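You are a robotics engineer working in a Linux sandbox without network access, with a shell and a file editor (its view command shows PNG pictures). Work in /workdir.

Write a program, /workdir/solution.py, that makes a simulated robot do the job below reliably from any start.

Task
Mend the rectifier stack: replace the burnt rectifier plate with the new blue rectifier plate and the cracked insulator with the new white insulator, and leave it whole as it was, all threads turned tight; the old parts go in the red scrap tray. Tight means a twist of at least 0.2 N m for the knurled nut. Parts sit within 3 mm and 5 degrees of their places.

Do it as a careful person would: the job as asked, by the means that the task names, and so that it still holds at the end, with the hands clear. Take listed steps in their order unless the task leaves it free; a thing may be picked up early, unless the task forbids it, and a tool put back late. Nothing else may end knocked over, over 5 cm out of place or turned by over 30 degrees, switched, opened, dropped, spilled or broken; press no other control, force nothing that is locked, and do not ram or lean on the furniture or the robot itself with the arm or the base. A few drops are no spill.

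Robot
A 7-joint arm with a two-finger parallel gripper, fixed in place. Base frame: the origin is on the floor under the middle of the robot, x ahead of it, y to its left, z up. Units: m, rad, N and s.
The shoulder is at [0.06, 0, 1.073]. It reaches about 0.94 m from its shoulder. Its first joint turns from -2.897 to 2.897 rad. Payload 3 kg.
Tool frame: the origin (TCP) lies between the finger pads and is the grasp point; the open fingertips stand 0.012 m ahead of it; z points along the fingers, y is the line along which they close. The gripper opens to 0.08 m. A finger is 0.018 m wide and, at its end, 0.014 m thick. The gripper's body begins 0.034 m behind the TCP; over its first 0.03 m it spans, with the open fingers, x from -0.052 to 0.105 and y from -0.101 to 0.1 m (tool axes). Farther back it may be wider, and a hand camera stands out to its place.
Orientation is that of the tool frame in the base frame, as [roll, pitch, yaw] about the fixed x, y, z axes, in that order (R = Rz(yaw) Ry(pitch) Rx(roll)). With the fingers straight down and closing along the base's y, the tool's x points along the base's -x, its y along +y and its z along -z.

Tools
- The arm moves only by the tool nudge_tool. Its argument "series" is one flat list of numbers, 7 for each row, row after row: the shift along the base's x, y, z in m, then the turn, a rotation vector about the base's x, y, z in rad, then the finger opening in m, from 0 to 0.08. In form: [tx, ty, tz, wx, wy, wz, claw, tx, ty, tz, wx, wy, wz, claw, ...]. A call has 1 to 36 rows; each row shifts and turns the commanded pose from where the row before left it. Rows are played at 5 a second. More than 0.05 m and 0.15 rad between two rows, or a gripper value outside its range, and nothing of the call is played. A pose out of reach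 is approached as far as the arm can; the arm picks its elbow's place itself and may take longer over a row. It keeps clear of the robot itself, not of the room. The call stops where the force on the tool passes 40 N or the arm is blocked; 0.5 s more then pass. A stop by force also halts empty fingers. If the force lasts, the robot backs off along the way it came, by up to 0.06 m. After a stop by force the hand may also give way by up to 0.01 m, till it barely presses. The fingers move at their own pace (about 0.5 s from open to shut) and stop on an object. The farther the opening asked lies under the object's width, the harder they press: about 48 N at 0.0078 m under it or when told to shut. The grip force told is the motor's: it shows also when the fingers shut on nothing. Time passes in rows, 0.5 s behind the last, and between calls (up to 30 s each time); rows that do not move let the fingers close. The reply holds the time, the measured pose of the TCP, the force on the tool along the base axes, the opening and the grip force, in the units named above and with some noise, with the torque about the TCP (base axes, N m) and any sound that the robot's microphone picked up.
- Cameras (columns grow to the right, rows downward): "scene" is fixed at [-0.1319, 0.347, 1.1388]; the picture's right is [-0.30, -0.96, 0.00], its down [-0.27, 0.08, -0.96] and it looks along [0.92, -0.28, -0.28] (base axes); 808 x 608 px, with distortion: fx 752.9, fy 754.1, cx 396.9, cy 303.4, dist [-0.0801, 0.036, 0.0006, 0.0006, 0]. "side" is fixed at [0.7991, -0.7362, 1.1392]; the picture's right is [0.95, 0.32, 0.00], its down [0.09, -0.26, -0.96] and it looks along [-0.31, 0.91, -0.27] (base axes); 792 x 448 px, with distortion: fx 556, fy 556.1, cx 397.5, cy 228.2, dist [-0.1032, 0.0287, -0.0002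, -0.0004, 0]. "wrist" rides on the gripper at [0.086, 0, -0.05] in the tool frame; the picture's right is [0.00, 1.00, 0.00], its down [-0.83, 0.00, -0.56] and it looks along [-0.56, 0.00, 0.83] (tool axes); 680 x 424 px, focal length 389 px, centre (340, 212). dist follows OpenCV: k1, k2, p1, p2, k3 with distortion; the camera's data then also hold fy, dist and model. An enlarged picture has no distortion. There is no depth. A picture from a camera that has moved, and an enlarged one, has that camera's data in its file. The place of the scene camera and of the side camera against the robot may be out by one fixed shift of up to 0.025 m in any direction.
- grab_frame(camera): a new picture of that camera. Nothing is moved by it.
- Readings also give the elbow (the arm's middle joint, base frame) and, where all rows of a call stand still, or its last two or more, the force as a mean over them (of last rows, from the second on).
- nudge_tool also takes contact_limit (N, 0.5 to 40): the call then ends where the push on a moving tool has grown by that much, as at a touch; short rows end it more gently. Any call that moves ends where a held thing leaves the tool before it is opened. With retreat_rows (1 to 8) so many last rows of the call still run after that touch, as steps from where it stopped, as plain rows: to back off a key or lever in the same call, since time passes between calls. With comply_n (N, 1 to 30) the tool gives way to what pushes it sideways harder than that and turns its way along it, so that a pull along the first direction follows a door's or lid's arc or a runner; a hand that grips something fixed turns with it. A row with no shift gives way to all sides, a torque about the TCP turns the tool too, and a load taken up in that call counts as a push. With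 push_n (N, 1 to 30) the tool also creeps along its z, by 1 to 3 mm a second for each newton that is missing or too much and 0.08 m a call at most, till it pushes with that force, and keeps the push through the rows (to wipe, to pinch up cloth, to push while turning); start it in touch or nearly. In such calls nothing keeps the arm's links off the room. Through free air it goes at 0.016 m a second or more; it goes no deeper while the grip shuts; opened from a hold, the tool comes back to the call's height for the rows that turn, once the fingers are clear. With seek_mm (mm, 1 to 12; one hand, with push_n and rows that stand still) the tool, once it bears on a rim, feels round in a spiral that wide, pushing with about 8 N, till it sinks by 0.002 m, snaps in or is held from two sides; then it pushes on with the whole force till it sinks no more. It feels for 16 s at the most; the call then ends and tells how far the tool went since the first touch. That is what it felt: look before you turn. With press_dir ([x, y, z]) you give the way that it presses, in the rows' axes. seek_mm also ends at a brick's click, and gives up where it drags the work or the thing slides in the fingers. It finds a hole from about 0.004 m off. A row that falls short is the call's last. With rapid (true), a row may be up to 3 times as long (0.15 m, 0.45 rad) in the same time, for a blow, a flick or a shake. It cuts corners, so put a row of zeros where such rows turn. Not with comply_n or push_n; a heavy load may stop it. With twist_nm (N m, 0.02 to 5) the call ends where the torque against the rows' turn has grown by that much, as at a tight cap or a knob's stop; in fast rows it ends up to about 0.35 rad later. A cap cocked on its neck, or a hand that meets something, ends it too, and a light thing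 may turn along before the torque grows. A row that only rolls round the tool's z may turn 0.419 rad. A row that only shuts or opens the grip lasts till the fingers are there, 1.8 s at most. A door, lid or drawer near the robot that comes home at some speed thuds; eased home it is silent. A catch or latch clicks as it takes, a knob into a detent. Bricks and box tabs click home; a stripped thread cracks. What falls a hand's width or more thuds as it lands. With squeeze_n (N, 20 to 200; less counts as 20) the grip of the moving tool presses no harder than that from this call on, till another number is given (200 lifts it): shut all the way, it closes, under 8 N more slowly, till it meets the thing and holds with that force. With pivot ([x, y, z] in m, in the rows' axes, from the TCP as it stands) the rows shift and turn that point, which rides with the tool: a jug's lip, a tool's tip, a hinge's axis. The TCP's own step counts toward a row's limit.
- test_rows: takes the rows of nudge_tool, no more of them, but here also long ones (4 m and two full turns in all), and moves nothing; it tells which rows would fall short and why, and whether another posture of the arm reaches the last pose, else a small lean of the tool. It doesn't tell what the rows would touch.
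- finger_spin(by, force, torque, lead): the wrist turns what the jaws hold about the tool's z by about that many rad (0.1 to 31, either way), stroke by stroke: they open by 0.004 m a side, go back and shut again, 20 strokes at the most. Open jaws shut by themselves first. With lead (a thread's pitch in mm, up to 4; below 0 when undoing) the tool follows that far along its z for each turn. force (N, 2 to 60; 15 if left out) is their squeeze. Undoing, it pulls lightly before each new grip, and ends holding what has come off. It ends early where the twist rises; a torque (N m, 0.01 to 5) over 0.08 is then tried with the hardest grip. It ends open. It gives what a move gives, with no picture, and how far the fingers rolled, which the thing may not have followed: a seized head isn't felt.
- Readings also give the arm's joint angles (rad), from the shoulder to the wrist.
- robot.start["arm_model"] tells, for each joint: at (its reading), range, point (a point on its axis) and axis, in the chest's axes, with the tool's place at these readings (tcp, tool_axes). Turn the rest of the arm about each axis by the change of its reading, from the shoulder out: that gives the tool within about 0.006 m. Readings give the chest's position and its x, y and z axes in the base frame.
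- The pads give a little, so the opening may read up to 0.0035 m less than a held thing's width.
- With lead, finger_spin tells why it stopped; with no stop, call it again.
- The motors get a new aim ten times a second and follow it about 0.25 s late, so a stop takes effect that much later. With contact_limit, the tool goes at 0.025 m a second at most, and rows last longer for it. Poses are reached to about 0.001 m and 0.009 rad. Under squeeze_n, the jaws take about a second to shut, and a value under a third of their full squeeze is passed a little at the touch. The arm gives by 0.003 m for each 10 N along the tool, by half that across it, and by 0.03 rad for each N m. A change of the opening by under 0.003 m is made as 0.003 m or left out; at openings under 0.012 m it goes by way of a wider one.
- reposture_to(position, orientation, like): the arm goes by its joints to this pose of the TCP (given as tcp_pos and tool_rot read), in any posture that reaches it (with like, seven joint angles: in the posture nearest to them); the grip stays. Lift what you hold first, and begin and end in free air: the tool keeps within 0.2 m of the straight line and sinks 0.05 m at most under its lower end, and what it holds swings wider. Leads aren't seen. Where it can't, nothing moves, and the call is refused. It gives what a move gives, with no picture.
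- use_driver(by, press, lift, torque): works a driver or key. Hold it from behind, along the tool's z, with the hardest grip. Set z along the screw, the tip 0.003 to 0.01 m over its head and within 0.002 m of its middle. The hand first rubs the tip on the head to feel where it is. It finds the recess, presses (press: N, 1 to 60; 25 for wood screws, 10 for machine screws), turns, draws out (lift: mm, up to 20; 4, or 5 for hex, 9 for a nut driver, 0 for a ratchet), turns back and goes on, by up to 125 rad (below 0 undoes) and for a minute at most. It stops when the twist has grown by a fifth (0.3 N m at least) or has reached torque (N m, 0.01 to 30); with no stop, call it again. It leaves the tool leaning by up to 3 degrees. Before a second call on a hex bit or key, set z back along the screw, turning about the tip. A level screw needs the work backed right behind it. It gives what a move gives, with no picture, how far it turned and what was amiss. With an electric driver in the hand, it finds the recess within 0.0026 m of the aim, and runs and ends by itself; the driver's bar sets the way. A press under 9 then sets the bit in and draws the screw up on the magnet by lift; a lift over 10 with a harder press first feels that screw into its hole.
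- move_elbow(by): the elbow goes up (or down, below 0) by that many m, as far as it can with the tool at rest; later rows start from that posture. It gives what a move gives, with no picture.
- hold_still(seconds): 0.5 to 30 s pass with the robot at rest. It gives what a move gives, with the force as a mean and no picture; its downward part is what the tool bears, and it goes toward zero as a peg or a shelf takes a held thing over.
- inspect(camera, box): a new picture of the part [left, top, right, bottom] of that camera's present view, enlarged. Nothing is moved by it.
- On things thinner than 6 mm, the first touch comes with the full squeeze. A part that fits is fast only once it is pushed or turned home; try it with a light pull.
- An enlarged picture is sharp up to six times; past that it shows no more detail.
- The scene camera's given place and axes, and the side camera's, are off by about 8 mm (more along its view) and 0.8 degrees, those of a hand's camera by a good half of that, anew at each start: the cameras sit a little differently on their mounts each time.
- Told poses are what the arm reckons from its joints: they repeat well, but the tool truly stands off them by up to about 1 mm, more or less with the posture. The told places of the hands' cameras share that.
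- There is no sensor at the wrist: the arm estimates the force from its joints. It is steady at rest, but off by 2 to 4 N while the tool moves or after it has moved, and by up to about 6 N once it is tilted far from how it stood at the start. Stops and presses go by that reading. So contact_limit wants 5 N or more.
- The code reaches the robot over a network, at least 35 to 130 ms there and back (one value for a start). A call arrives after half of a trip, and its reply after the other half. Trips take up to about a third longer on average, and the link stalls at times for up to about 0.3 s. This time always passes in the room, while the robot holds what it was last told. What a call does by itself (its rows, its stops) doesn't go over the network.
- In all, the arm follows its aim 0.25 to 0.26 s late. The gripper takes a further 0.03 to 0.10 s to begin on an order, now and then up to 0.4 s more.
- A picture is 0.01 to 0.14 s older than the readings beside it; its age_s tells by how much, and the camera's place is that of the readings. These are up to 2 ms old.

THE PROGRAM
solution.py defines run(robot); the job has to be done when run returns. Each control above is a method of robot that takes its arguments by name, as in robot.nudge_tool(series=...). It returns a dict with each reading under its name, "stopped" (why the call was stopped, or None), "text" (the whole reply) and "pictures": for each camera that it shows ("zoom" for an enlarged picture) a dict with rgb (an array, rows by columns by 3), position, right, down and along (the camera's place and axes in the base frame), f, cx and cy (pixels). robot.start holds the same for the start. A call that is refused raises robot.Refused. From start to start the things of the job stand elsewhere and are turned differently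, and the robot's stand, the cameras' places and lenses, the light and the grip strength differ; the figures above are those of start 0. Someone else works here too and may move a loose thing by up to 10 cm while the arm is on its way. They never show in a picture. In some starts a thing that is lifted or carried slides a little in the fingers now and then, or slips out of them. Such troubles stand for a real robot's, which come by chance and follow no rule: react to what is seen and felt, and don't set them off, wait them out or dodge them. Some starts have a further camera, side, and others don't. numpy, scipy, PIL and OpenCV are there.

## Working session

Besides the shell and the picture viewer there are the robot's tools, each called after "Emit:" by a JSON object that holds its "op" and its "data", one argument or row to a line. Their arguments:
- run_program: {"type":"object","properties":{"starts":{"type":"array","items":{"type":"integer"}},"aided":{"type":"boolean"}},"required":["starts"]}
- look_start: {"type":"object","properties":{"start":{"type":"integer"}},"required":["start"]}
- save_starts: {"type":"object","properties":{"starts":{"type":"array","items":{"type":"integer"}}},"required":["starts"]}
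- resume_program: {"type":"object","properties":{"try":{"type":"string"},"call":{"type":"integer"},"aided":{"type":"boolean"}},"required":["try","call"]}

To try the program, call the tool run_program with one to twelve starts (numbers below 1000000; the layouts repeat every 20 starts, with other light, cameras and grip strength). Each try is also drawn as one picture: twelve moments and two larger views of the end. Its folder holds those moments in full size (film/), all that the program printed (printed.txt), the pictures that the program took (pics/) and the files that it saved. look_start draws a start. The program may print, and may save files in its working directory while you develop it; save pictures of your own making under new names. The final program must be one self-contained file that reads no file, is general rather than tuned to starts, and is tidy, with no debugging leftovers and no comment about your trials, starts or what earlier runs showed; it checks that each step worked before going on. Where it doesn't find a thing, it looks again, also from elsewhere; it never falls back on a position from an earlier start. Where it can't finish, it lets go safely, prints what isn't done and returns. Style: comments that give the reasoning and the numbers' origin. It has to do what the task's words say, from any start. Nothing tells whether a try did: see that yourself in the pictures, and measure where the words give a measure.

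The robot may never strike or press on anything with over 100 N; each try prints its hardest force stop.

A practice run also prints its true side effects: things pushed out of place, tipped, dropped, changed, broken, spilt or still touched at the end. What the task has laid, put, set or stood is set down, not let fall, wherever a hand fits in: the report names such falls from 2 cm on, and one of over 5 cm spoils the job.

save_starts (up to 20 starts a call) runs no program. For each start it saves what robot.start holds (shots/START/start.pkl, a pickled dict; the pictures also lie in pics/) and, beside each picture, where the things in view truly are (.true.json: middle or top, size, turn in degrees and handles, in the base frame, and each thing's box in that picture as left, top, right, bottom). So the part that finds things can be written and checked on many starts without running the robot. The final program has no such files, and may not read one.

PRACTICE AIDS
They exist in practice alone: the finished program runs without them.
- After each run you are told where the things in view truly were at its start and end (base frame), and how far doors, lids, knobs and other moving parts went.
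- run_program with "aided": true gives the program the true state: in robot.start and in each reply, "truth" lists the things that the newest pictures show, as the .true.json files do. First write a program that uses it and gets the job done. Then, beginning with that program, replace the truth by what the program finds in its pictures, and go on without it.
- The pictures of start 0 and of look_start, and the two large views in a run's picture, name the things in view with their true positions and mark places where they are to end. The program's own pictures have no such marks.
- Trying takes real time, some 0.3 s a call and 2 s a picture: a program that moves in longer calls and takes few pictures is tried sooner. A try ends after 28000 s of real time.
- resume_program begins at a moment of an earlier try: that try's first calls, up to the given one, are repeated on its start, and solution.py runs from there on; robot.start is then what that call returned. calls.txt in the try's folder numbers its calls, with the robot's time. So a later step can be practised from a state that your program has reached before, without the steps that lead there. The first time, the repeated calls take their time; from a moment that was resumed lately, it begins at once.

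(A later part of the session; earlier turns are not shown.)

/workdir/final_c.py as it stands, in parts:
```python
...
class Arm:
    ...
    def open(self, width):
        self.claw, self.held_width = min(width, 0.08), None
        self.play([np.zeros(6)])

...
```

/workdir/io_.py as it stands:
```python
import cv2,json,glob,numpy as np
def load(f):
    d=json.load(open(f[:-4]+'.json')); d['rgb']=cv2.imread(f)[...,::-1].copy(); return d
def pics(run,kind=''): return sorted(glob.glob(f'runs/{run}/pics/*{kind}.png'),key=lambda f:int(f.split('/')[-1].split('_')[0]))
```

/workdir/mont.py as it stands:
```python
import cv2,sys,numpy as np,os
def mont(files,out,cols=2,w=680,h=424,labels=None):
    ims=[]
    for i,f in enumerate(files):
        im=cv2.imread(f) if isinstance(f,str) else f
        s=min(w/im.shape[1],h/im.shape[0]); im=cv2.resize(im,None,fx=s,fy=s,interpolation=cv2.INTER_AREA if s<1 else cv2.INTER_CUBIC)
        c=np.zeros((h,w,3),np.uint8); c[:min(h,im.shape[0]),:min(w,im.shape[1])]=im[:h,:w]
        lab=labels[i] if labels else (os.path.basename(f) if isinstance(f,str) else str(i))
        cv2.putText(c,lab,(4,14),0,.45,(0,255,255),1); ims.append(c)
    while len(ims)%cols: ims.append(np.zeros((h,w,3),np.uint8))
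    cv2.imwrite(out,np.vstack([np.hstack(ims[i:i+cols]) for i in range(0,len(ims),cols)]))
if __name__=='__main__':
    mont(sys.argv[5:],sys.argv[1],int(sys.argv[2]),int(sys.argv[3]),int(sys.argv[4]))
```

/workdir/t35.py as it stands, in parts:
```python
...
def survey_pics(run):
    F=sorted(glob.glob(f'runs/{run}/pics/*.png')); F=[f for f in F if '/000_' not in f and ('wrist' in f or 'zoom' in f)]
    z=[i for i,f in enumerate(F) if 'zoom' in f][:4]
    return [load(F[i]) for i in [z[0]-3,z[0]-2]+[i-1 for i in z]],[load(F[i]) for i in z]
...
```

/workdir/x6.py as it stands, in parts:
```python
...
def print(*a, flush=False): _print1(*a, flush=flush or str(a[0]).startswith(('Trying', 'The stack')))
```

Emit:
{"op": "run_program", "data": {
  "starts": [8000,8104,8205,8307,8408,8509,8612,8716,8817,8906,9001,9118]
}}

```text
start 8000: the program ran to its end; ended at 890 s after 346 calls; force stops 0; side effects: none; picture: runs/028_start8000/film.png
truly, at the start (base frame, m): black terminal lug middle [0.701, 0.114, 0.772], turned -135.0 degrees; blue rectifier plate middle [0.711, 0.124, 0.78], turned -45.0 degrees; copper spacer middle [0.711, 0.124, 0.789], turned -45.0 degrees; blue rectifier plate middle [0.711, 0.124, 0.797], turned -45.0 degrees; copper spacer middle [0.711, 0.124, 0.806], turned -45.0 degrees; blue rectifier plate middle [0.603, -0.027, 0.744], turned -74.0 degrees; copper spacer middle [0.711, 0.124, 0.823], turned -45.0 degrees; blue rectifier plate middle [0.711, 0.124, 0.831], turned -45.0 degrees; red terminal lug middle [0.701, 0.114, 0.84], turned -135.0 degrees; white insulator middle [0.519, 0.229, 0.744], turned -104.0 degrees; knurled nut middle [0.711, 0.124, 0.859], turned -45.0 degrees; burnt rectifier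 plate middle [0.711, 0.124, 0.814], turned -45.0 degrees; cracked insulator middle [0.711, 0.124, 0.848], turned -45.0 degrees; scrap top [0.799, 0.007, 0.744], turned -45.0 degrees; grey power unit middle [0.682, 0.152, 0.802], turned -45.0 degrees
truly, at the end (base frame, m): black terminal lug middle [0.701, 0.113, 0.772], turned -135.0 degrees; blue rectifier plate middle [0.711, 0.122, 0.78], turned -45.0 degrees; copper spacer middle [0.711, 0.122, 0.789], turned -45.0 degrees; blue rectifier plate middle [0.711, 0.122, 0.797], turned -45.0 degrees; copper spacer middle [0.711, 0.122, 0.806], turned -45.0 degrees; blue rectifier plate middle [0.71, 0.122, 0.814], turned -74.0 degrees; copper spacer middle [0.711, 0.122, 0.823], turned -45.0 degrees; blue rectifier plate middle [0.711, 0.122, 0.831], turned -45.0 degrees; red terminal lug middle [0.702, 0.113, 0.84], turned -134.0 degrees; white insulator middle [0.711, 0.122, 0.848], turned -101.0 degrees; knurled nut middle [0.711, 0.122, 0.859], turned -68.0 degrees; burnt rectifier plate middle [0.812, 0.025, 0.748], turned 60.0 degrees; cracked insulator middle [0.768, -0.028, 0.748], turned -45.0 degrees; scrap top [0.801, 0.007, 0.744], turned -45.0 degrees; grey power unit middle [0.683, 0.151, 0.802], turned -45.0 degrees; red scrap tray middle [0.801, 0.007, 0.754], turned -45.0 degrees
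Trying the copper spacer again: it does not show where it was.
The stack is mended and both old parts lie in the scrap tray.

start 8104: the program ran to its end; ended at 977 s after 366 calls; force stops 0; side effects: none; picture: runs/028_start8104/film.png
truly, at the start (base frame, m): black terminal lug middle [0.701, 0.256, 0.772], turned -135.0 degrees; blue rectifier plate middle [0.711, 0.265, 0.78], turned -45.0 degrees; copper spacer middle [0.711, 0.265, 0.789], turned -45.0 degrees; blue rectifier plate middle [0.711, 0.265, 0.797], turned -45.0 degrees; copper spacer middle [0.711, 0.265, 0.806], turned -45.0 degrees; blue rectifier plate middle [0.5, 0.203, 0.744], turned 68.0 degrees; copper spacer middle [0.711, 0.265, 0.823], turned -45.0 degrees; blue rectifier plate middle [0.711, 0.265, 0.831], turned -45.0 degrees; red terminal lug middle [0.701, 0.256, 0.84], turned -135.0 degrees; white insulator middle [0.563, 0.338, 0.744], turned 89.0 degrees; knurled nut middle [0.711, 0.265, 0.859], turned -45.0 degrees; burnt rectifier plate middle [0.711, 0.265, 0.814], turned -45.0 degrees; cracked insulator middle [0.711, 0.265, 0.848], turned -45.0 degrees; scrap top [0.799, 0.149, 0.744], turned -45.0 degrees; round red badge middle [0.771, -0.099, 0.747], turned 55.0 degrees
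truly, at the end (base frame, m): black terminal lug middle [0.701, 0.254, 0.772], turned -135.0 degrees; blue rectifier plate middle [0.711, 0.264, 0.78], turned -45.0 degrees; copper spacer middle [0.711, 0.264, 0.789], turned -45.0 degrees; blue rectifier plate middle [0.711, 0.264, 0.797], turned -45.0 degrees; copper spacer middle [0.711, 0.264, 0.806], turned -45.0 degrees; blue rectifier plate middle [0.711, 0.264, 0.814], turned 68.0 degrees; copper spacer middle [0.711, 0.264, 0.823], turned -45.0 degrees; blue rectifier plate middle [0.711, 0.264, 0.831], turned -44.0 degrees; red terminal lug middle [0.702, 0.254, 0.84], turned -135.0 degrees; white insulator middle [0.711, 0.264, 0.848], turned 112.0 degrees; knurled nut middle [0.711, 0.264, 0.859], turned -77.0 degrees; burnt rectifier plate middle [0.81, 0.161, 0.748], turned -16.0 degrees; cracked insulator middle [0.766, 0.114, 0.748], turned -45.0 degrees; scrap top [0.799, 0.149, 0.744], turned -45.0 degrees; grey power unit middle [0.683, 0.292, 0.802], turned -45.0 degrees; red scrap tray middle [0.799, 0.149, 0.754], turned -45.0 degrees
Trying the knurled nut again: it jams on the stud.
Trying the copper spacer again: it jams on the stud.
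Trying the burnt plate again: it jams on the stud.
The stack is mended and both old parts lie in the scrap tray.

start 8205: the program ran to its end; ended at 630 s after 254 calls; force stops 0; side effects: sr spacer3 on the floor; picture: runs/028_start8205/film.png
truly, at the start (base frame, m): black terminal lug middle [0.526, -0.465, 0.772], turned -180.0 degrees; blue rectifier plate middle [0.54, -0.465, 0.78], turned -90.0 degrees; blue rectifier plate middle [0.54, -0.465, 0.797], turned -90.0 degrees; copper spacer middle [0.54, -0.465, 0.806], turned -90.0 degrees; blue rectifier plate middle [0.36, -0.505, 0.744], turned 42.0 degrees; copper spacer middle [0.54, -0.465, 0.823], turned -90.0 degrees; blue rectifier plate middle [0.54, -0.465, 0.831], turned -90.0 degrees; red terminal lug middle [0.526, -0.465, 0.84], turned -180.0 degrees; white insulator middle [0.433, -0.483, 0.744], turned -161.0 degrees; knurled nut middle [0.54, -0.465, 0.859], turned -90.0 degrees; burnt rectifier plate middle [0.54, -0.465, 0.814], turned -90.0 degrees; cracked insulator middle [0.54, -0.465, 0.848], turned -90.0 degrees; scrap top [0.52, -0.61, 0.744], turned -90.0 degrees
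truly, at the end (base frame, m): black terminal lug middle [0.527, -0.465, 0.772], turned 180.0 degrees; blue rectifier plate middle [0.54, -0.465, 0.78], turned -90.0 degrees; blue rectifier plate middle [0.54, -0.465, 0.797], turned -90.0 degrees; copper spacer middle [0.54, -0.466, 0.806], turned -90.0 degrees; blue rectifier plate middle [0.54, -0.466, 0.814], turned 42.0 degrees; copper spacer middle [0.406, -0.539, 0.004], turned 112.0 degrees; blue rectifier plate middle [0.34, -0.395, 0.744], turned -89.0 degrees; red terminal lug middle [0.396, -0.305, 0.744], turned 180.0 degrees; white insulator middle [0.433, -0.483, 0.744], turned -161.0 degrees; knurled nut middle [0.43, -0.406, 0.747], turned 83.0 degrees; burnt rectifier plate middle [0.545, -0.615, 0.748], turned 29.0 degrees; cracked insulator middle [0.471, -0.612, 0.748], turned -90.0 degrees; scrap top [0.52, -0.61, 0.744], turned -90.0 degrees; leaflet middle [0.747, -0.45, 0.873], turned -91.0 degrees; grey power unit middle [0.54, -0.426, 0.802], turned -90.0 degrees
Trying the copper spacer again: it slipped out of the fingers.
Stopped: the hand cannot get at the copper spacer.
Not done: stack the copper spacer.
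Not done: stack the upper blue plate.
Not done: stack the red terminal lug.
Not done: stack the white insulator.
Not done: stack the knurled nut.
Not done: the last inspection.

start 8307: the program ran to its end; ended at 3293 s after 719 calls; force stops 1, the hardest at 43 N; side effects: none; picture: runs/028_start8307/film.png
truly, at the start (base frame, m): black terminal lug middle [0.701, 0.114, 0.772], turned -135.0 degrees; blue rectifier plate middle [0.711, 0.124, 0.78], turned -45.0 degrees; copper spacer middle [0.711, 0.124, 0.789], turned -45.0 degrees; blue rectifier plate middle [0.711, 0.124, 0.797], turned -45.0 degrees; copper spacer middle [0.711, 0.124, 0.806], turned -45.0 degrees; blue rectifier plate middle [0.611, 0.29, 0.744], turned -26.0 degrees; copper spacer middle [0.711, 0.124, 0.823], turned -45.0 degrees; blue rectifier plate middle [0.711, 0.124, 0.831], turned -45.0 degrees; red terminal lug middle [0.701, 0.114, 0.84], turned -135.0 degrees; white insulator middle [0.583, 0.217, 0.744], turned 16.0 degrees; knurled nut middle [0.711, 0.124, 0.859], turned -45.0 degrees; burnt rectifier plate middle [0.711, 0.124, 0.814], turned -45.0 degrees; cracked insulator middle [0.711, 0.124, 0.848], turned -45.0 degrees; scrap top [0.603, 0.063, 0.744], turned -138.0 degrees
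truly, at the end (base frame, m): black terminal lug middle [0.7, 0.105, 0.772], turned -140.0 degrees; blue rectifier plate middle [0.71, 0.114, 0.78], turned -50.0 degrees; copper spacer middle [0.71, 0.114, 0.789], turned -50.0 degrees; blue rectifier plate middle [0.71, 0.114, 0.797], turned -50.0 degrees; copper spacer middle [0.71, 0.114, 0.806], turned -51.0 degrees; blue rectifier plate middle [0.71, 0.114, 0.814], turned -91.0 degrees; copper spacer middle [0.71, 0.114, 0.823], turned -147.0 degrees; blue rectifier plate middle [0.71, 0.114, 0.831], turned 64.0 degrees; red terminal lug middle [0.697, 0.116, 0.84], turned 167.0 degrees; white insulator middle [0.711, 0.113, 0.848], turned 52.0 degrees; knurled nut middle [0.71, 0.114, 0.859], turned 35.0 degrees; burnt rectifier plate middle [0.586, 0.074, 0.748], turned -75.0 degrees; cracked insulator middle [0.632, 0.037, 0.748], turned 0.0 degrees; scrap top [0.603, 0.063, 0.744], turned -138.0 degrees; red scrap tray middle [0.603, 0.063, 0.754], turned -138.0 degrees; grey power unit middle [0.683, 0.143, 0.802], turned -48.0 degrees
Trying the knurled nut again: the fingers did not close on it properly.
Trying the knurled nut again: it does not take a twist of 0.3 N m.
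Trying the knurled nut again: the fingers did not close on it properly.
Trying the knurled nut again: it does not take a twist of 0.3 N m.
Stopped: things do not stay as they were put.
Not done: park the knurled nut.
Not done: park the white insulator.
Not done: stack the red terminal lug.
Not done: stack the white insulator.
Not done: stack the knurled nut.
Not done: the last inspection.

start 8408: the program ran to its end; ended at 895 s after 339 calls; force stops 0; side effects: none; picture: runs/028_start8408/film.png
truly, at the start (base frame, m): black terminal lug middle [0.701, 0.114, 0.772], turned -135.0 degrees; blue rectifier plate middle [0.711, 0.124, 0.78], turned -45.0 degrees; copper spacer middle [0.711, 0.124, 0.789], turned -45.0 degrees; blue rectifier plate middle [0.711, 0.124, 0.797], turned -45.0 degrees; copper spacer middle [0.711, 0.124, 0.806], turned -45.0 degrees; blue rectifier plate middle [0.506, 0.035, 0.744], turned 116.0 degrees; copper spacer middle [0.711, 0.124, 0.823], turned -45.0 degrees; blue rectifier plate middle [0.711, 0.124, 0.831], turned -45.0 degrees; red terminal lug middle [0.701, 0.114, 0.84], turned -135.0 degrees; white insulator middle [0.556, 0.25, 0.744], turned -20.0 degrees; knurled nut middle [0.711, 0.124, 0.859], turned -45.0 degrees; burnt rectifier plate middle [0.711, 0.124, 0.814], turned -45.0 degrees; cracked insulator middle [0.711, 0.124, 0.848], turned -45.0 degrees; scrap top [0.799, 0.007, 0.744], turned -45.0 degrees; grey power unit middle [0.682, 0.152, 0.802], turned -45.0 degrees
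truly, at the end (base frame, m): black terminal lug middle [0.701, 0.114, 0.772], turned -135.0 degrees; blue rectifier plate middle [0.71, 0.123, 0.78], turned -45.0 degrees; copper spacer middle [0.71, 0.123, 0.789], turned -45.0 degrees; blue rectifier plate middle [0.71, 0.123, 0.797], turned -45.0 degrees; copper spacer middle [0.711, 0.123, 0.806], turned -45.0 degrees; blue rectifier plate middle [0.711, 0.123, 0.814], turned 117.0 degrees; copper spacer middle [0.711, 0.123, 0.823], turned -44.0 degrees; blue rectifier plate middle [0.711, 0.123, 0.831], turned -44.0 degrees; red terminal lug middle [0.701, 0.113, 0.84], turned -134.0 degrees; white insulator middle [0.711, 0.123, 0.848], turned 16.0 degrees; knurled nut middle [0.711, 0.123, 0.859], turned -67.0 degrees; burnt rectifier plate middle [0.813, 0.022, 0.748], turned -165.0 degrees; cracked insulator middle [0.766, -0.027, 0.748], turned -45.0 degrees; scrap top [0.8, 0.007, 0.744], turned -45.0 degrees; grey power unit middle [0.682, 0.151, 0.802], turned -45.0 degrees; red scrap tray middle [0.8, 0.007, 0.754], turned -45.0 degrees
Trying the red terminal lug again: it does not show where it was.
The stack is mended and both old parts lie in the scrap tray.

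start 8509: the program ran to its end; ended at 886 s after 334 calls; force stops 0; side effects: none; picture: runs/028_start8509/film.png
truly, at the start (base frame, m): black terminal lug middle [0.736, 0.15, 0.772], turned -135.0 degrees; blue rectifier plate middle [0.746, 0.159, 0.78], turned -45.0 degrees; copper spacer middle [0.746, 0.159, 0.789], turned -45.0 degrees; blue rectifier plate middle [0.746, 0.159, 0.797], turned -45.0 degrees; copper spacer middle [0.746, 0.159, 0.806], turned -45.0 degrees; blue rectifier plate middle [0.674, 0.006, 0.744], turned -140.0 degrees; copper spacer middle [0.746, 0.159, 0.823], turned -45.0 degrees; blue rectifier plate middle [0.746, 0.159, 0.831], turned -45.0 degrees; red terminal lug middle [0.736, 0.15, 0.84], turned -135.0 degrees; white insulator middle [0.641, 0.291, 0.744], turned 20.0 degrees; knurled nut middle [0.746, 0.159, 0.859], turned -45.0 degrees; burnt rectifier plate middle [0.746, 0.159, 0.814], turned -45.0 degrees; cracked insulator middle [0.746, 0.159, 0.848], turned -45.0 degrees; scrap top [0.834, 0.042, 0.744], turned -45.0 degrees
truly, at the end (base frame, m): black terminal lug middle [0.736, 0.148, 0.772], turned -135.0 degrees; blue rectifier plate middle [0.746, 0.157, 0.78], turned -45.0 degrees; copper spacer middle [0.746, 0.157, 0.789], turned -45.0 degrees; blue rectifier plate middle [0.746, 0.157, 0.797], turned -45.0 degrees; copper spacer middle [0.746, 0.157, 0.806], turned -45.0 degrees; blue rectifier plate middle [0.746, 0.157, 0.814], turned -141.0 degrees; copper spacer middle [0.746, 0.157, 0.823], turned -45.0 degrees; blue rectifier plate middle [0.746, 0.157, 0.831], turned -45.0 degrees; red terminal lug middle [0.736, 0.148, 0.84], turned -135.0 degrees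; white insulator middle [0.746, 0.157, 0.848], turned 110.0 degrees; knurled nut middle [0.746, 0.157, 0.859], turned 90.0 degrees; burnt rectifier plate middle [0.853, 0.056, 0.748], turned -7.0 degrees; cracked insulator middle [0.804, 0.005, 0.748], turned -45.0 degrees; scrap top [0.836, 0.042, 0.744], turned -45.0 degrees; grey power unit middle [0.718, 0.185, 0.802], turned -45.0 degrees; red scrap tray middle [0.836, 0.042, 0.754], turned -45.0 degrees
The stack is mended and both old parts lie in the scrap tray.

start 8612: the program ran to its end; ended at 854 s after 334 calls; force stops 0; side effects: none; picture: runs/028_start8612/film.png
truly, at the start (base frame, m): black terminal lug middle [0.666, 0.221, 0.772], turned -135.0 degrees; blue rectifier plate middle [0.675, 0.23, 0.78], turned -45.0 degrees; copper spacer middle [0.675, 0.23, 0.789], turned -45.0 degrees; blue rectifier plate middle [0.675, 0.23, 0.797], turned -45.0 degrees; copper spacer middle [0.675, 0.23, 0.806], turned -45.0 degrees; blue rectifier plate middle [0.487, 0.238, 0.744], turned -44.0 degrees; copper spacer middle [0.675, 0.23, 0.823], turned -45.0 degrees; blue rectifier plate middle [0.675, 0.23, 0.831], turned -45.0 degrees; red terminal lug middle [0.666, 0.221, 0.84], turned -135.0 degrees; white insulator middle [0.492, 0.322, 0.744], turned 38.0 degrees; knurled nut middle [0.675, 0.23, 0.859], turned -45.0 degrees; burnt rectifier plate middle [0.675, 0.23, 0.814], turned -45.0 degrees; cracked insulator middle [0.675, 0.23, 0.848], turned -45.0 degrees; scrap top [0.764, 0.113, 0.744], turned -45.0 degrees; grey power unit middle [0.647, 0.258, 0.802], turned -45.0 degrees; red scrap tray middle [0.764, 0.113, 0.754], turned -45.0 degrees
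truly, at the end (base frame, m): black terminal lug middle [0.665, 0.22, 0.772], turned -135.0 degrees; blue rectifier plate middle [0.674, 0.229, 0.78], turned -45.0 degrees; copper spacer middle [0.674, 0.229, 0.789], turned -45.0 degrees; blue rectifier plate middle [0.674, 0.229, 0.797], turned -45.0 degrees; copper spacer middle [0.674, 0.229, 0.806], turned -45.0 degrees; blue rectifier plate middle [0.675, 0.229, 0.814], turned -47.0 degrees; copper spacer middle [0.675, 0.229, 0.823], turned -45.0 degrees; blue rectifier plate middle [0.675, 0.229, 0.831], turned -45.0 degrees; red terminal lug middle [0.665, 0.22, 0.84], turned -134.0 degrees; white insulator middle [0.675, 0.229, 0.848], turned 45.0 degrees; knurled nut middle [0.675, 0.229, 0.859], turned -58.0 degrees; burnt rectifier plate middle [0.78, 0.126, 0.748], turned -150.0 degrees; cracked insulator middle [0.732, 0.077, 0.748], turned -45.0 degrees; scrap top [0.765, 0.113, 0.744], turned -45.0 degrees; grey power unit middle [0.646, 0.258, 0.802], turned -45.0 degrees; red scrap tray middle [0.765, 0.113, 0.754], turned -45.0 degrees
The stack is mended and both old parts lie in the scrap tray.

start 8716: the program ran to its end; ended at 868 s after 329 calls; force stops 0; side effects: none; picture: runs/028_start8716/film.png
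truly, at the start (base frame, m): black terminal lug middle [0.63, 0.256, 0.772], turned -135.0 degrees; blue rectifier plate middle [0.64, 0.265, 0.78], turned -45.0 degrees; copper spacer middle [0.64, 0.265, 0.789], turned -45.0 degrees; blue rectifier plate middle [0.64, 0.265, 0.797], turned -45.0 degrees; copper spacer middle [0.64, 0.265, 0.806], turned -45.0 degrees; blue rectifier plate middle [0.532, 0.227, 0.744], turned 104.0 degrees; copper spacer middle [0.64, 0.265, 0.823], turned -45.0 degrees; blue rectifier plate middle [0.64, 0.265, 0.831], turned -45.0 degrees; red terminal lug middle [0.63, 0.256, 0.84], turned -135.0 degrees; white insulator middle [0.366, 0.207, 0.744], turned 145.0 degrees; knurled nut middle [0.64, 0.265, 0.859], turned -45.0 degrees; burnt rectifier plate middle [0.64, 0.265, 0.814], turned -45.0 degrees; cracked insulator middle [0.64, 0.265, 0.848], turned -45.0 degrees; scrap top [0.728, 0.148, 0.744], turned -45.0 degrees; grey power unit middle [0.612, 0.293, 0.802], turned -45.0 degrees
truly, at the end (base frame, m): black terminal lug middle [0.63, 0.255, 0.772], turned -136.0 degrees; blue rectifier plate middle [0.64, 0.264, 0.78], turned -45.0 degrees; copper spacer middle [0.64, 0.264, 0.789], turned -45.0 degrees; blue rectifier plate middle [0.64, 0.264, 0.797], turned -45.0 degrees; copper spacer middle [0.64, 0.264, 0.806], turned -45.0 degrees; blue rectifier plate middle [0.64, 0.264, 0.814], turned 107.0 degrees; copper spacer middle [0.64, 0.264, 0.823], turned -99.0 degrees; blue rectifier plate middle [0.639, 0.264, 0.831], turned -45.0 degrees; red terminal lug middle [0.63, 0.255, 0.84], turned -135.0 degrees; white insulator middle [0.639, 0.264, 0.848], turned 144.0 degrees; knurled nut middle [0.64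, 0.264, 0.859], turned -61.0 degrees; burnt rectifier plate middle [0.74, 0.163, 0.748], turned -150.0 degrees; cracked insulator middle [0.694, 0.113, 0.748], turned -45.0 degrees; scrap top [0.729, 0.149, 0.744], turned -45.0 degrees; grey power unit middle [0.612, 0.292, 0.802], turned -46.0 degrees; red scrap tray middle [0.729, 0.149, 0.754], turned -45.0 degrees
The stack is mended and both old parts lie in the scrap tray.

start 8817: the program ran to its end; ended at 888 s after 344 calls; force stops 0; side effects: none; picture: runs/028_start8817/film.png
truly, at the start (base frame, m): black terminal lug middle [0.666, 0.15, 0.772], turned -135.0 degrees; blue rectifier plate middle [0.675, 0.159, 0.78], turned -45.0 degrees; copper spacer middle [0.675, 0.159, 0.789], turned -45.0 degrees; blue rectifier plate middle [0.675, 0.159, 0.797], turned -45.0 degrees; copper spacer middle [0.675, 0.159, 0.806], turned -45.0 degrees; blue rectifier plate middle [0.581, 0.062, 0.744], turned 138.0 degrees; copper spacer middle [0.675, 0.159, 0.823], turned -45.0 degrees; blue rectifier plate middle [0.675, 0.159, 0.831], turned -45.0 degrees; red terminal lug middle [0.666, 0.15, 0.84], turned -135.0 degrees; white insulator middle [0.495, 0.18, 0.744], turned 85.0 degrees; knurled nut middle [0.675, 0.159, 0.859], turned -45.0 degrees; burnt rectifier plate middle [0.675, 0.159, 0.814], turned -45.0 degrees; cracked insulator middle [0.675, 0.159, 0.848], turned -45.0 degrees; scrap top [0.764, 0.043, 0.744], turned -45.0 degrees
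truly, at the end (base frame, m): black terminal lug middle [0.665, 0.149, 0.772], turned -135.0 degrees; blue rectifier plate middle [0.674, 0.159, 0.78], turned -45.0 degrees; copper spacer middle [0.674, 0.159, 0.789], turned -45.0 degrees; blue rectifier plate middle [0.674, 0.159, 0.797], turned -45.0 degrees; copper spacer middle [0.674, 0.159, 0.806], turned -45.0 degrees; blue rectifier plate middle [0.675, 0.159, 0.814], turned 138.0 degrees; copper spacer middle [0.674, 0.158, 0.823], turned -45.0 degrees; blue rectifier plate middle [0.675, 0.159, 0.831], turned -45.0 degrees; red terminal lug middle [0.665, 0.149, 0.84], turned -135.0 degrees; white insulator middle [0.675, 0.159, 0.848], turned 84.0 degrees; knurled nut middle [0.675, 0.158, 0.859], turned -60.0 degrees; burnt rectifier plate middle [0.779, 0.058, 0.748], turned -150.0 degrees; cracked insulator middle [0.728, 0.006, 0.748], turned -45.0 degrees; scrap top [0.763, 0.043, 0.744], turned -45.0 degrees; grey power unit middle [0.646, 0.187, 0.802], turned -45.0 degrees; red scrap tray middle [0.763, 0.043, 0.754], turned -45.0 degrees
Trying the red terminal lug again: it slipped out of the fingers.
The stack is mended and both old parts lie in the scrap tray.

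start 8906: the program ran to its end; ended at 885 s after 336 calls; force stops 0; side effects: none; picture: runs/028_start8906/film.png
truly, at the start (base frame, m): black terminal lug middle [0.807, 0.22, 0.772], turned -135.0 degrees; blue rectifier plate middle [0.817, 0.23, 0.78], turned -45.0 degrees; copper spacer middle [0.817, 0.23, 0.789], turned -45.0 degrees; blue rectifier plate middle [0.817, 0.23, 0.797], turned -45.0 degrees; copper spacer middle [0.817, 0.23, 0.806], turned -45.0 degrees; blue rectifier plate middle [0.721, 0.155, 0.744], turned -50.0 degrees; copper spacer middle [0.817, 0.23, 0.823], turned -45.0 degrees; blue rectifier plate middle [0.817, 0.23, 0.831], turned -45.0 degrees; red terminal lug middle [0.807, 0.22, 0.84], turned -135.0 degrees; white insulator middle [0.598, 0.175, 0.744], turned -68.0 degrees; knurled nut middle [0.817, 0.23, 0.859], turned -45.0 degrees; burnt rectifier plate middle [0.817, 0.23, 0.814], turned -45.0 degrees; cracked insulator middle [0.817, 0.23, 0.848], turned -45.0 degrees; scrap top [0.905, 0.113, 0.744], turned -45.0 degrees
truly, at the end (base frame, m): black terminal lug middle [0.803, 0.214, 0.772], turned -138.0 degrees; blue rectifier plate middle [0.814, 0.223, 0.78], turned -49.0 degrees; copper spacer middle [0.814, 0.223, 0.789], turned -49.0 degrees; blue rectifier plate middle [0.814, 0.223, 0.797], turned -49.0 degrees; copper spacer middle [0.814, 0.223, 0.806], turned -49.0 degrees; blue rectifier plate middle [0.814, 0.223, 0.814], turned -52.0 degrees; copper spacer middle [0.814, 0.223, 0.823], turned -63.0 degrees; blue rectifier plate middle [0.814, 0.223, 0.831], turned -48.0 degrees; red terminal lug middle [0.804, 0.214, 0.84], turned -135.0 degrees; white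 insulator middle [0.814, 0.223, 0.848], turned -67.0 degrees; knurled nut middle [0.813, 0.223, 0.859], turned -71.0 degrees; burnt rectifier plate middle [0.919, 0.112, 0.748], turned -13.0 degrees; cracked insulator middle [0.871, 0.076, 0.748], turned -47.0 degrees; scrap top [0.906, 0.114, 0.744], turned -45.0 degrees; grey power unit middle [0.787, 0.253, 0.802], turned -49.0 degrees; red scrap tray middle [0.906, 0.114, 0.754], turned -45.0 degrees
The stack is mended and both old parts lie in the scrap tray.

start 9001: the program ran to its end; ended at 864 s after 341 calls; force stops 0; side effects: none; picture: runs/028_start9001/film.png
truly, at the start (base frame, m): black terminal lug middle [0.465, 0.626, 0.772], turned -90.0 degrees; blue rectifier plate middle [0.465, 0.64, 0.78], turned 0.0 degrees; copper spacer middle [0.465, 0.64, 0.789], turned 0.0 degrees; blue rectifier plate middle [0.465, 0.64, 0.797], turned 0.0 degrees; copper spacer middle [0.465, 0.64, 0.806], turned 0.0 degrees; blue rectifier plate middle [0.362, 0.446, 0.744], turned -49.0 degrees; copper spacer middle [0.465, 0.64, 0.823], turned 0.0 degrees; blue rectifier plate middle [0.465, 0.64, 0.831], turned 0.0 degrees; red terminal lug middle [0.465, 0.626, 0.84], turned -90.0 degrees; white insulator middle [0.331, 0.542, 0.744], turned -106.0 degrees; knurled nut middle [0.465, 0.64, 0.859], turned 0.0 degrees; burnt rectifier plate middle [0.465, 0.64, 0.814], turned 0.0 degrees; cracked insulator middle [0.465, 0.64, 0.848], turned 0.0 degrees; scrap top [0.61, 0.62, 0.744], turned 0.0 degrees; grey power unit middle [0.425, 0.64, 0.802], turned 0.0 degrees
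truly, at the end (base frame, m): black terminal lug middle [0.465, 0.625, 0.772], turned -91.0 degrees; blue rectifier plate middle [0.466, 0.638, 0.78], turned -1.0 degrees; copper spacer middle [0.466, 0.638, 0.789], turned -1.0 degrees; blue rectifier plate middle [0.466, 0.638, 0.797], turned -1.0 degrees; copper spacer middle [0.466, 0.638, 0.806], turned -1.0 degrees; blue rectifier plate middle [0.466, 0.638, 0.814], turned -49.0 degrees; copper spacer middle [0.466, 0.638, 0.823], turned -1.0 degrees; blue rectifier plate middle [0.466, 0.638, 0.831], turned -1.0 degrees; red terminal lug middle [0.466, 0.625, 0.84], turned -91.0 degrees; white insulator middle [0.466, 0.638, 0.848], turned -85.0 degrees; knurled nut middle [0.466, 0.638, 0.859], turned -21.0 degrees; burnt rectifier plate middle [0.61, 0.64, 0.748], turned 75.0 degrees; cracked insulator middle [0.609, 0.573, 0.748], turned 0.0 degrees; scrap top [0.611, 0.621, 0.744], turned 0.0 degrees; grey power unit middle [0.426, 0.639, 0.802], turned -1.0 degrees; red scrap tray middle [0.611, 0.621, 0.754], turned 0.0 degrees
The stack is mended and both old parts lie in the scrap tray.

start 9118: the program ran to its end; ended at 883 s after 331 calls; force stops 0; side effects: none; picture: runs/028_start9118/film.png
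truly, at the start (base frame, m): black terminal lug middle [0.736, 0.291, 0.772], turned -135.0 degrees; blue rectifier plate middle [0.746, 0.301, 0.78], turned -45.0 degrees; copper spacer middle [0.746, 0.301, 0.789], turned -45.0 degrees; blue rectifier plate middle [0.746, 0.301, 0.797], turned -45.0 degrees; copper spacer middle [0.746, 0.301, 0.806], turned -45.0 degrees; blue rectifier plate middle [0.604, 0.159, 0.744], turned 73.0 degrees; copper spacer middle [0.746, 0.301, 0.823], turned -45.0 degrees; blue rectifier plate middle [0.746, 0.301, 0.831], turned -45.0 degrees; red terminal lug middle [0.736, 0.291, 0.84], turned -135.0 degrees; white insulator middle [0.507, 0.352, 0.744], turned -21.0 degrees; knurled nut middle [0.746, 0.301, 0.859], turned -45.0 degrees; burnt rectifier plate middle [0.746, 0.301, 0.814], turned -45.0 degrees; cracked insulator middle [0.746, 0.301, 0.848], turned -45.0 degrees; scrap top [0.834, 0.184, 0.744], turned -45.0 degrees
truly, at the end (base frame, m): black terminal lug middle [0.734, 0.288, 0.772], turned -137.0 degrees; blue rectifier plate middle [0.744, 0.298, 0.78], turned -47.0 degrees; copper spacer middle [0.744, 0.298, 0.789], turned -47.0 degrees; blue rectifier plate middle [0.744, 0.298, 0.797], turned -47.0 degrees; copper spacer middle [0.744, 0.298, 0.806], turned -47.0 degrees; blue rectifier plate middle [0.744, 0.297, 0.814], turned 72.0 degrees; copper spacer middle [0.744, 0.298, 0.823], turned -46.0 degrees; blue rectifier plate middle [0.744, 0.297, 0.831], turned -46.0 degrees; red terminal lug middle [0.735, 0.288, 0.84], turned -136.0 degrees; white insulator middle [0.744, 0.298, 0.848], turned -23.0 degrees; knurled nut middle [0.744, 0.297, 0.859], turned 79.0 degrees; burnt rectifier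 plate middle [0.841, 0.207, 0.748], turned -1.0 degrees; cracked insulator middle [0.796, 0.154, 0.748], turned -45.0 degrees; scrap top [0.835, 0.185, 0.744], turned -45.0 degrees; grey power unit middle [0.717, 0.327, 0.802], turned -47.0 degrees; red scrap tray middle [0.835, 0.185, 0.754], turned -45.0 degrees
The stack is mended and both old parts lie in the scrap tray.
```

```bash
cd /workdir; grep finger_spin runs/028_start8307/calls.txt | tr '\n' ';' | sed 's/ s finger_spin//g'; echo; echo; tail -62 runs/028_start8205/calls.txt | tr '\n' ';' | sed 's/ s nudge_tool//g'; echo; ls runs/028_start8205/pics | grep png | tail -32 | tr '\n' ' '; echo; ls runs/028_start8307 runs/028_start8307/film; cat runs/028_start8307/pics/$(ls runs/028_start8307/pics | grep json | tail -1)
```

```text
36 106.2;37 167.6;38 228.9;39 294.1;40 319.9;49 380.4;345 886.7;346 938.1;347 996.8;348 1004.0;349 1025.8;350 1046.8;351 1068.9;352 1090.5;353 1112.6;354 1133.9;363 1199.6;364 1261.5;365 1323.5;366 1372.8;367 1375.1;376 1437.1;389 1503.5;390 1555.6;391 1607.6;392 1619.1;393 1631.3;416 1705.4;417 1766.1;418 1826.8;419 1881.4;523 2090.2;524 2142.3;525 2198.5;526 2211.0;527 2222.8;547 2302.5;548 2363.5;549 2424.5;550 2441.8;665 2650.8;666 2702.1;667 2763.7;668 2771.0;669 2793.1;670 2814.4;671 2836.9;672 2858.2;673 2880.9;674 2902.8;685 2970.3;686 3033.0;687 3078.7;701 3149.9;702 3202.2;703 3255.2;704 3267.1;705 3279.4;

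193 527.1;194 528.1;195 528.9;196 530.0;197 530.1 s inspect;198 532.6;199 532.7 s grab_frame;200 534.3;201 534.3 s grab_frame;202 536.1;203 536.2 s grab_frame;204 536.6 s inspect;205 538.7;206 538.8 s grab_frame;207 540.9;208 541.0 s grab_frame;209 544.3;210 544.3 s grab_frame;211 549.5;212 549.6 s grab_frame;213 552.7;214 552.7 s grab_frame;215 553.1 s inspect;216 555.5 s inspect;217 560.4;218 560.4 s inspect;219 564.8;220 564.8 s inspect;221 567.9;222 568.0 s inspect;223 570.5;224 570.6 s grab_frame;225 570.9 s inspect;226 573.8 s inspect;227 578.4;228 578.5 s grab_frame;229 578.8 s inspect;230 581.3 s inspect;231 583.6 s inspect;232 588.0;233 588.1 s inspect;234 593.8;235 593.9 s grab_frame;236 594.2 s inspect;237 599.5;238 599.5 s inspect;239 603.7;240 603.8 s inspect;241 606.8;242 606.9 s inspect;243 610.1;244 610.2 s grab_frame;245 610.5 s inspect;246 614.9;247 615.0 s inspect;248 620.9;249 621.0 s grab_frame;250 621.3 s inspect;251 626.0;252 626.0 s inspect;253 629.8;254 629.9 s inspect;
226_wrist.png 227_zoom.png 229_wrist.png 231_wrist.png 233_wrist.png 235_wrist.png 237_wrist.png 238_zoom.png 239_zoom.png 241_zoom.png 244_zoom.png 246_zoom.png 248_wrist.png 249_zoom.png 250_zoom.png 252_wrist.png 253_zoom.png 254_zoom.png 255_zoom.png 257_zoom.png 259_wrist.png 260_zoom.png 263_zoom.png 265_zoom.png 267_zoom.png 269_wrist.png 270_zoom.png 272_zoom.png 274_wrist.png 275_zoom.png 277_zoom.png 279_zoom.png 
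runs/028_start8307:
calls.txt
film
film.png
pics
printed.txt
solution.py

runs/028_start8307/film:
00_0s.png
01_21s.png
02_168s.png
03_380s.png
04_474s.png
05_653s.png
06_805s.png
07_1200s.png
08_1638s.png
09_2090s.png
10_2970s.png
11_3293s.png
{"position": [0.5199, -0.0677, 1.1222], "right": [-0.6947, 0.7194, -0.0012], "down": [0.5899, 0.5706, 0.5714], "along": [0.4116, 0.3961, -0.8207], "f": 388.9, "cx": 340.0, "cy": 212.0, "age_s": 0.015}
```

View /workdir/runs/028_start8205/film.png

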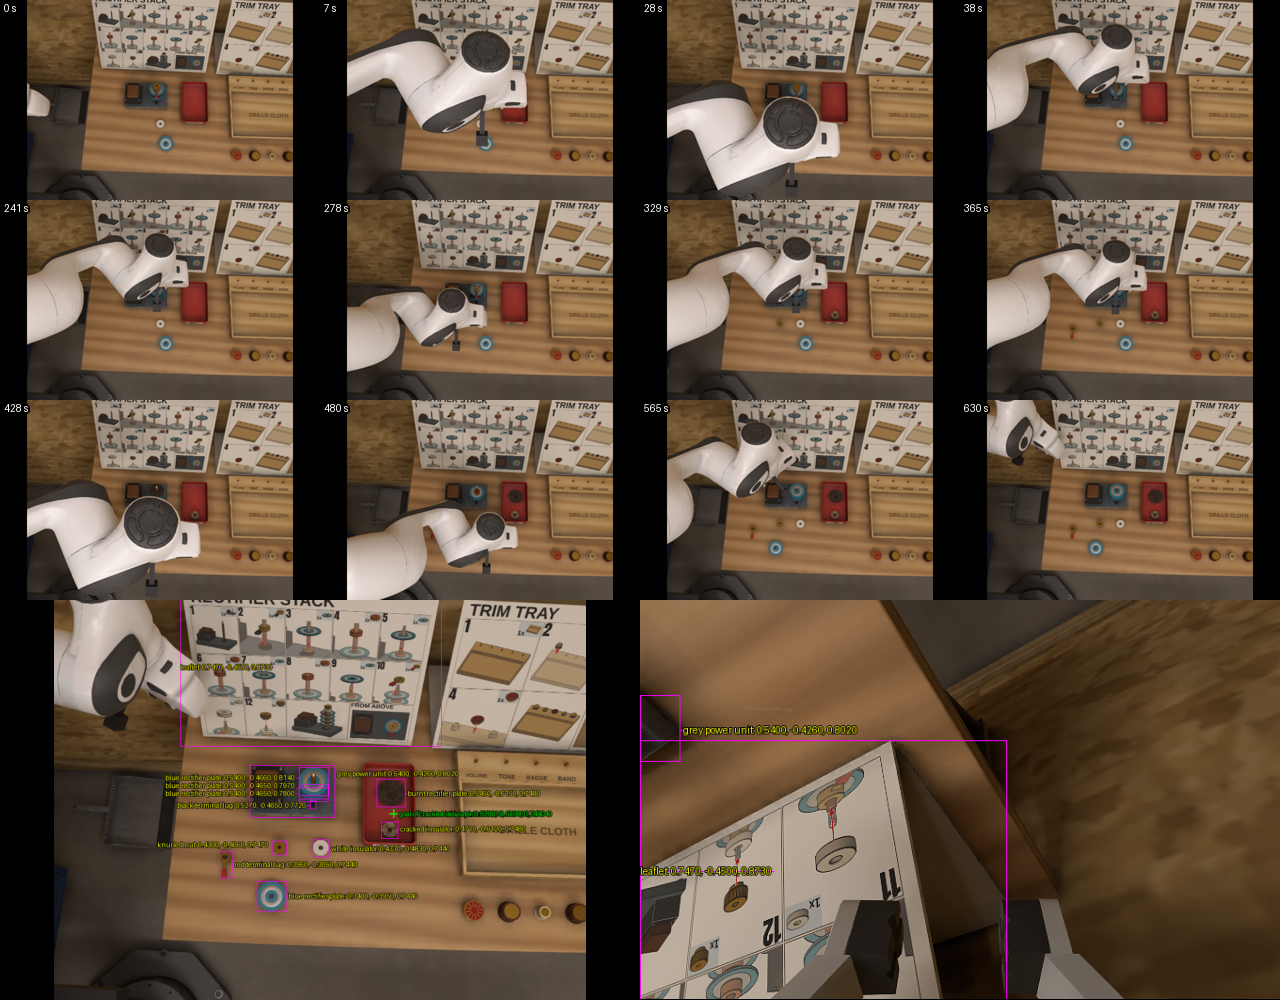

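```bash
cd /workdir && cat > t39.py <<'E'
from rp import *
import glob,S as M
M.dbg=lambda *a:None
run='028_start8307'
calls=[l.split() for l in open(f'runs/{run}/calls.txt')]
F=[f for f in sorted(glob.glob(f'runs/{run}/pics/*.png')) if '/000_' not in f]
C=[int(c[0]) for c in calls if c[-1] in('inspect','grab_frame')]
print(len(F),len(C)); P=dict(zip(C,F))
def after(n): return min(c for c in C if c>n and 'zoom' in P[c])
sel=[max(c for c in C if c<36)]+[after(n) for n in (40,)]+[max(c for c in C if c<345)]+[after(n) for n in (354,367,393,527,674,705)]
ims=[]
for c in sel:
    im=cv2.resize(cv2.imread(P[c]),(510,318)); cv2.putText(im,str(c),(5,25),0,.8,(0,255,0),2); ims.append(im)
cv2.imwrite('v/a.png',np.vstack([np.hstack(ims[i:i+3]) for i in (0,3,6)]))
E
python t39.py; sed -n 28,52p runs/028_start8307/calls.txt | tr '\n' ';'; echo; sed -n 330,346p runs/028_start8307/calls.txt | tr '\n' ';'; cat explib.py | head -40; cat x6.py | head -40
```

```text
133 133
28 44.6 s nudge_tool;29 44.7 s inspect;30 46.3 s nudge_tool;31 46.4 s inspect;32 48.7 s nudge_tool;33 52.0 s nudge_tool;34 53.1 s nudge_tool;35 53.9 s nudge_tool;36 106.2 s finger_spin;37 167.6 s finger_spin;38 228.9 s finger_spin;39 294.1 s finger_spin;40 319.9 s finger_spin;41 320.7 s nudge_tool;42 321.6 s nudge_tool;43 322.8 s nudge_tool;44 323.7 s nudge_tool;45 323.8 s inspect;46 325.7 s nudge_tool;47 328.2 s nudge_tool;48 329.4 s nudge_tool;49 380.4 s finger_spin;50 381.2 s nudge_tool;51 382.5 s nudge_tool;52 384.3 s nudge_tool;
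330 816.5 s nudge_tool;331 817.6 s nudge_tool;332 818.6 s nudge_tool;333 820.0 s nudge_tool;334 822.3 s nudge_tool;335 822.4 s inspect;336 822.6 s inspect;337 823.7 s nudge_tool;338 825.8 s nudge_tool;339 827.1 s nudge_tool;340 827.9 s nudge_tool;341 828.6 s nudge_tool;342 829.4 s nudge_tool;343 832.6 s nudge_tool;344 834.1 s nudge_tool;345 886.7 s finger_spin;346 938.1 s finger_spin;import numpy as np, cv2, pickle, time
T0=time.time()
from scipy.spatial.transform import Rotation as Ro
def down(a): return Ro.from_euler('z',a)*Ro.from_euler('xyz',[np.pi,0,np.pi])
class X:
    def __init__(s,robot):
        s.robot=robot; s.r=robot.start; s.g=0.08; s.n=0
    def pose(s): return np.array(s.r['tcp_pos']),Ro.from_euler('xyz',s.r['tool_rot'])
    def call(s,name,tag='',**k):
        r=getattr(s.robot,name)(**k); s.n+=1
        if 'tcp_pos' in r:
            s.r=r
            extra=[l for l in r['text'].split('\n') if l.split(':')[0] not in ('t','tcp_pos','tool_rot','force','torque','grip_width','finger_force','joint angles','elbow','chest position','chest axes',"joints allow a turn about the tool's z of")]
            print(s.n,name[:5],tag,'RT',round(time.time()-T0),r['t'],r['tcp_pos'],r['tool_rot'],'F',r['force'],r['torque'],'g',r['grip_width'],r['finger_force'],'q',r['joint angles'][2],r['joint angles'][6],r['stopped'],extra)
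        return r
    def rows(s,rows,tag='',**k): return s.call('nudge_tool',tag,series=[float(x) for r in rows for x in r],**k)
    def go(s,p,R,g=None,step=0.04,**k):
        if g is not None: s.g=g
        p0,R0=s.pose()
        d=np.array(p)-p0; w=(R*R0.inv()).as_rotvec()
        n=int(max(np.linalg.norm(d)/step,np.linalg.norm(w)/0.12))+1
        return s.rows([list(d/n)+list(w/n)+[s.g]]*n,str(np.round(p,4)),**k)
    def rel(s,d,w=(0,0,0),n=1,**k): return s.rows([list(np.array(d)/n)+list(np.array(w)/n)+[s.g]]*n,'rel'+str(d),**k)
    def grip(s,g,**k):
        s.g=g; return s.rows([[0]*6+[g]],'grip %g'%g,**k)
    def zoom(s,cam,p,half):
        c=s.robot.start['pictures'][cam] if cam!='wrist' else None
        if c is None:
            P,R=s.pose(); q=R.inv().apply(np.array(p)-P)-[0.086,0,-0.05]
            z=q@[-0.5627,0,0.8267]; u=340+389*q[1]/z; v=212+389*(q@[-0.8267,0,-0.5627])/z; h=389*half/z; W,H=680,424
        else:
            q=np.array(p)-c['position']; z=q@c['along']; u=c['cx']+c['f']*(q@c['right'])/z; v=c['cy']+c['f']*(q@c['down'])/z; h=c['f']*half/z; H,W=c['rgb'].shape[:2]
        w=h*W/H; u=np.clip(u,w,W-w); v=np.clip(v,h,H-h)
        return s.call('inspect',camera=cam,box=[int(u-w),int(v-h),int(u+w),int(v+h)])
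def things(r):
    T=r['truth']; return T['things'] if isinstance(T,dict) else T
# practice only: parts are let go at a random point of a carry, again and again
_slip = {'left': None}
_play0 = Arm.play
def _play(self, steps, **options):
    if self.held_width and _slip['left'] is not None:
        way = np.cumsum([np.linalg.norm(s[:3]) for s in steps])
        if way[-1] > _slip['left']:
            k = int(np.argmax(way > _slip['left'])); _slip['left'] = None
            if k > 30: _play0(self, steps[:k - 5], **options); steps = steps[k - 5:]; k = 5
            series = [float(x) for i, s in enumerate(steps[:k + 3]) for x in (*s, self.claw if i < k else self.held_width + 0.008)]
            self.reading = self.robot.nudge_tool(series=series, **options); self.claw = self.held_width + 0.008; self.held_width = None
            dbg('DROP')
            raise Mishap('dropped')
        _slip['left'] -= way[-1]
    return _play0(self, steps, **options)
Arm.play = _play
def _mend(self):
    b, arm = self.bench, self.arm
    if b.stud is None: b.survey()
    rng = np.random.default_rng(int(abs(self.camera.mount[0]) * 1e7))
    park, state = self.park, {}
    def detour(part):
        if _slip['left'] is not None and state.pop('go', None):
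            b.visit_stack(); arm.go(at_height(b.stud, b.clear), b.yaw)
        return park(part)
    self.park = detour
    tally = []
    for part, put, n in ((b.nut, self.park, 2), (b.cracked, self.scrap, 0), (b.lug, self.park, 5), (b.plate, self.park, 3), (b.spacer, self.park, 2), (b.new_plate, None, 1)):
        try:
            if put: self.move(part, put)
            for i in range(n):
                _slip['left'] = rng.uniform(0.05, 0.5); state['go'] = 1
                print('=== call', arm.robot.n, 'cycle', part.name, round(_slip['left'], 2), flush=True)
                self.move(part, self.park)
                tally.append(part.name.split()[-1] + ('' if _slip['left'] is None else '0')); _slip['left'] = None
        except Unfinished as e:
            print('FAILED', arm.robot.n, e); tally.append(part.name.upper()); _slip['left'] = None; self.failed_grips.clear()
            if arm.held_width: return self.give_up()
    _print(' '.join(tally))
Job.mend = _mend
```

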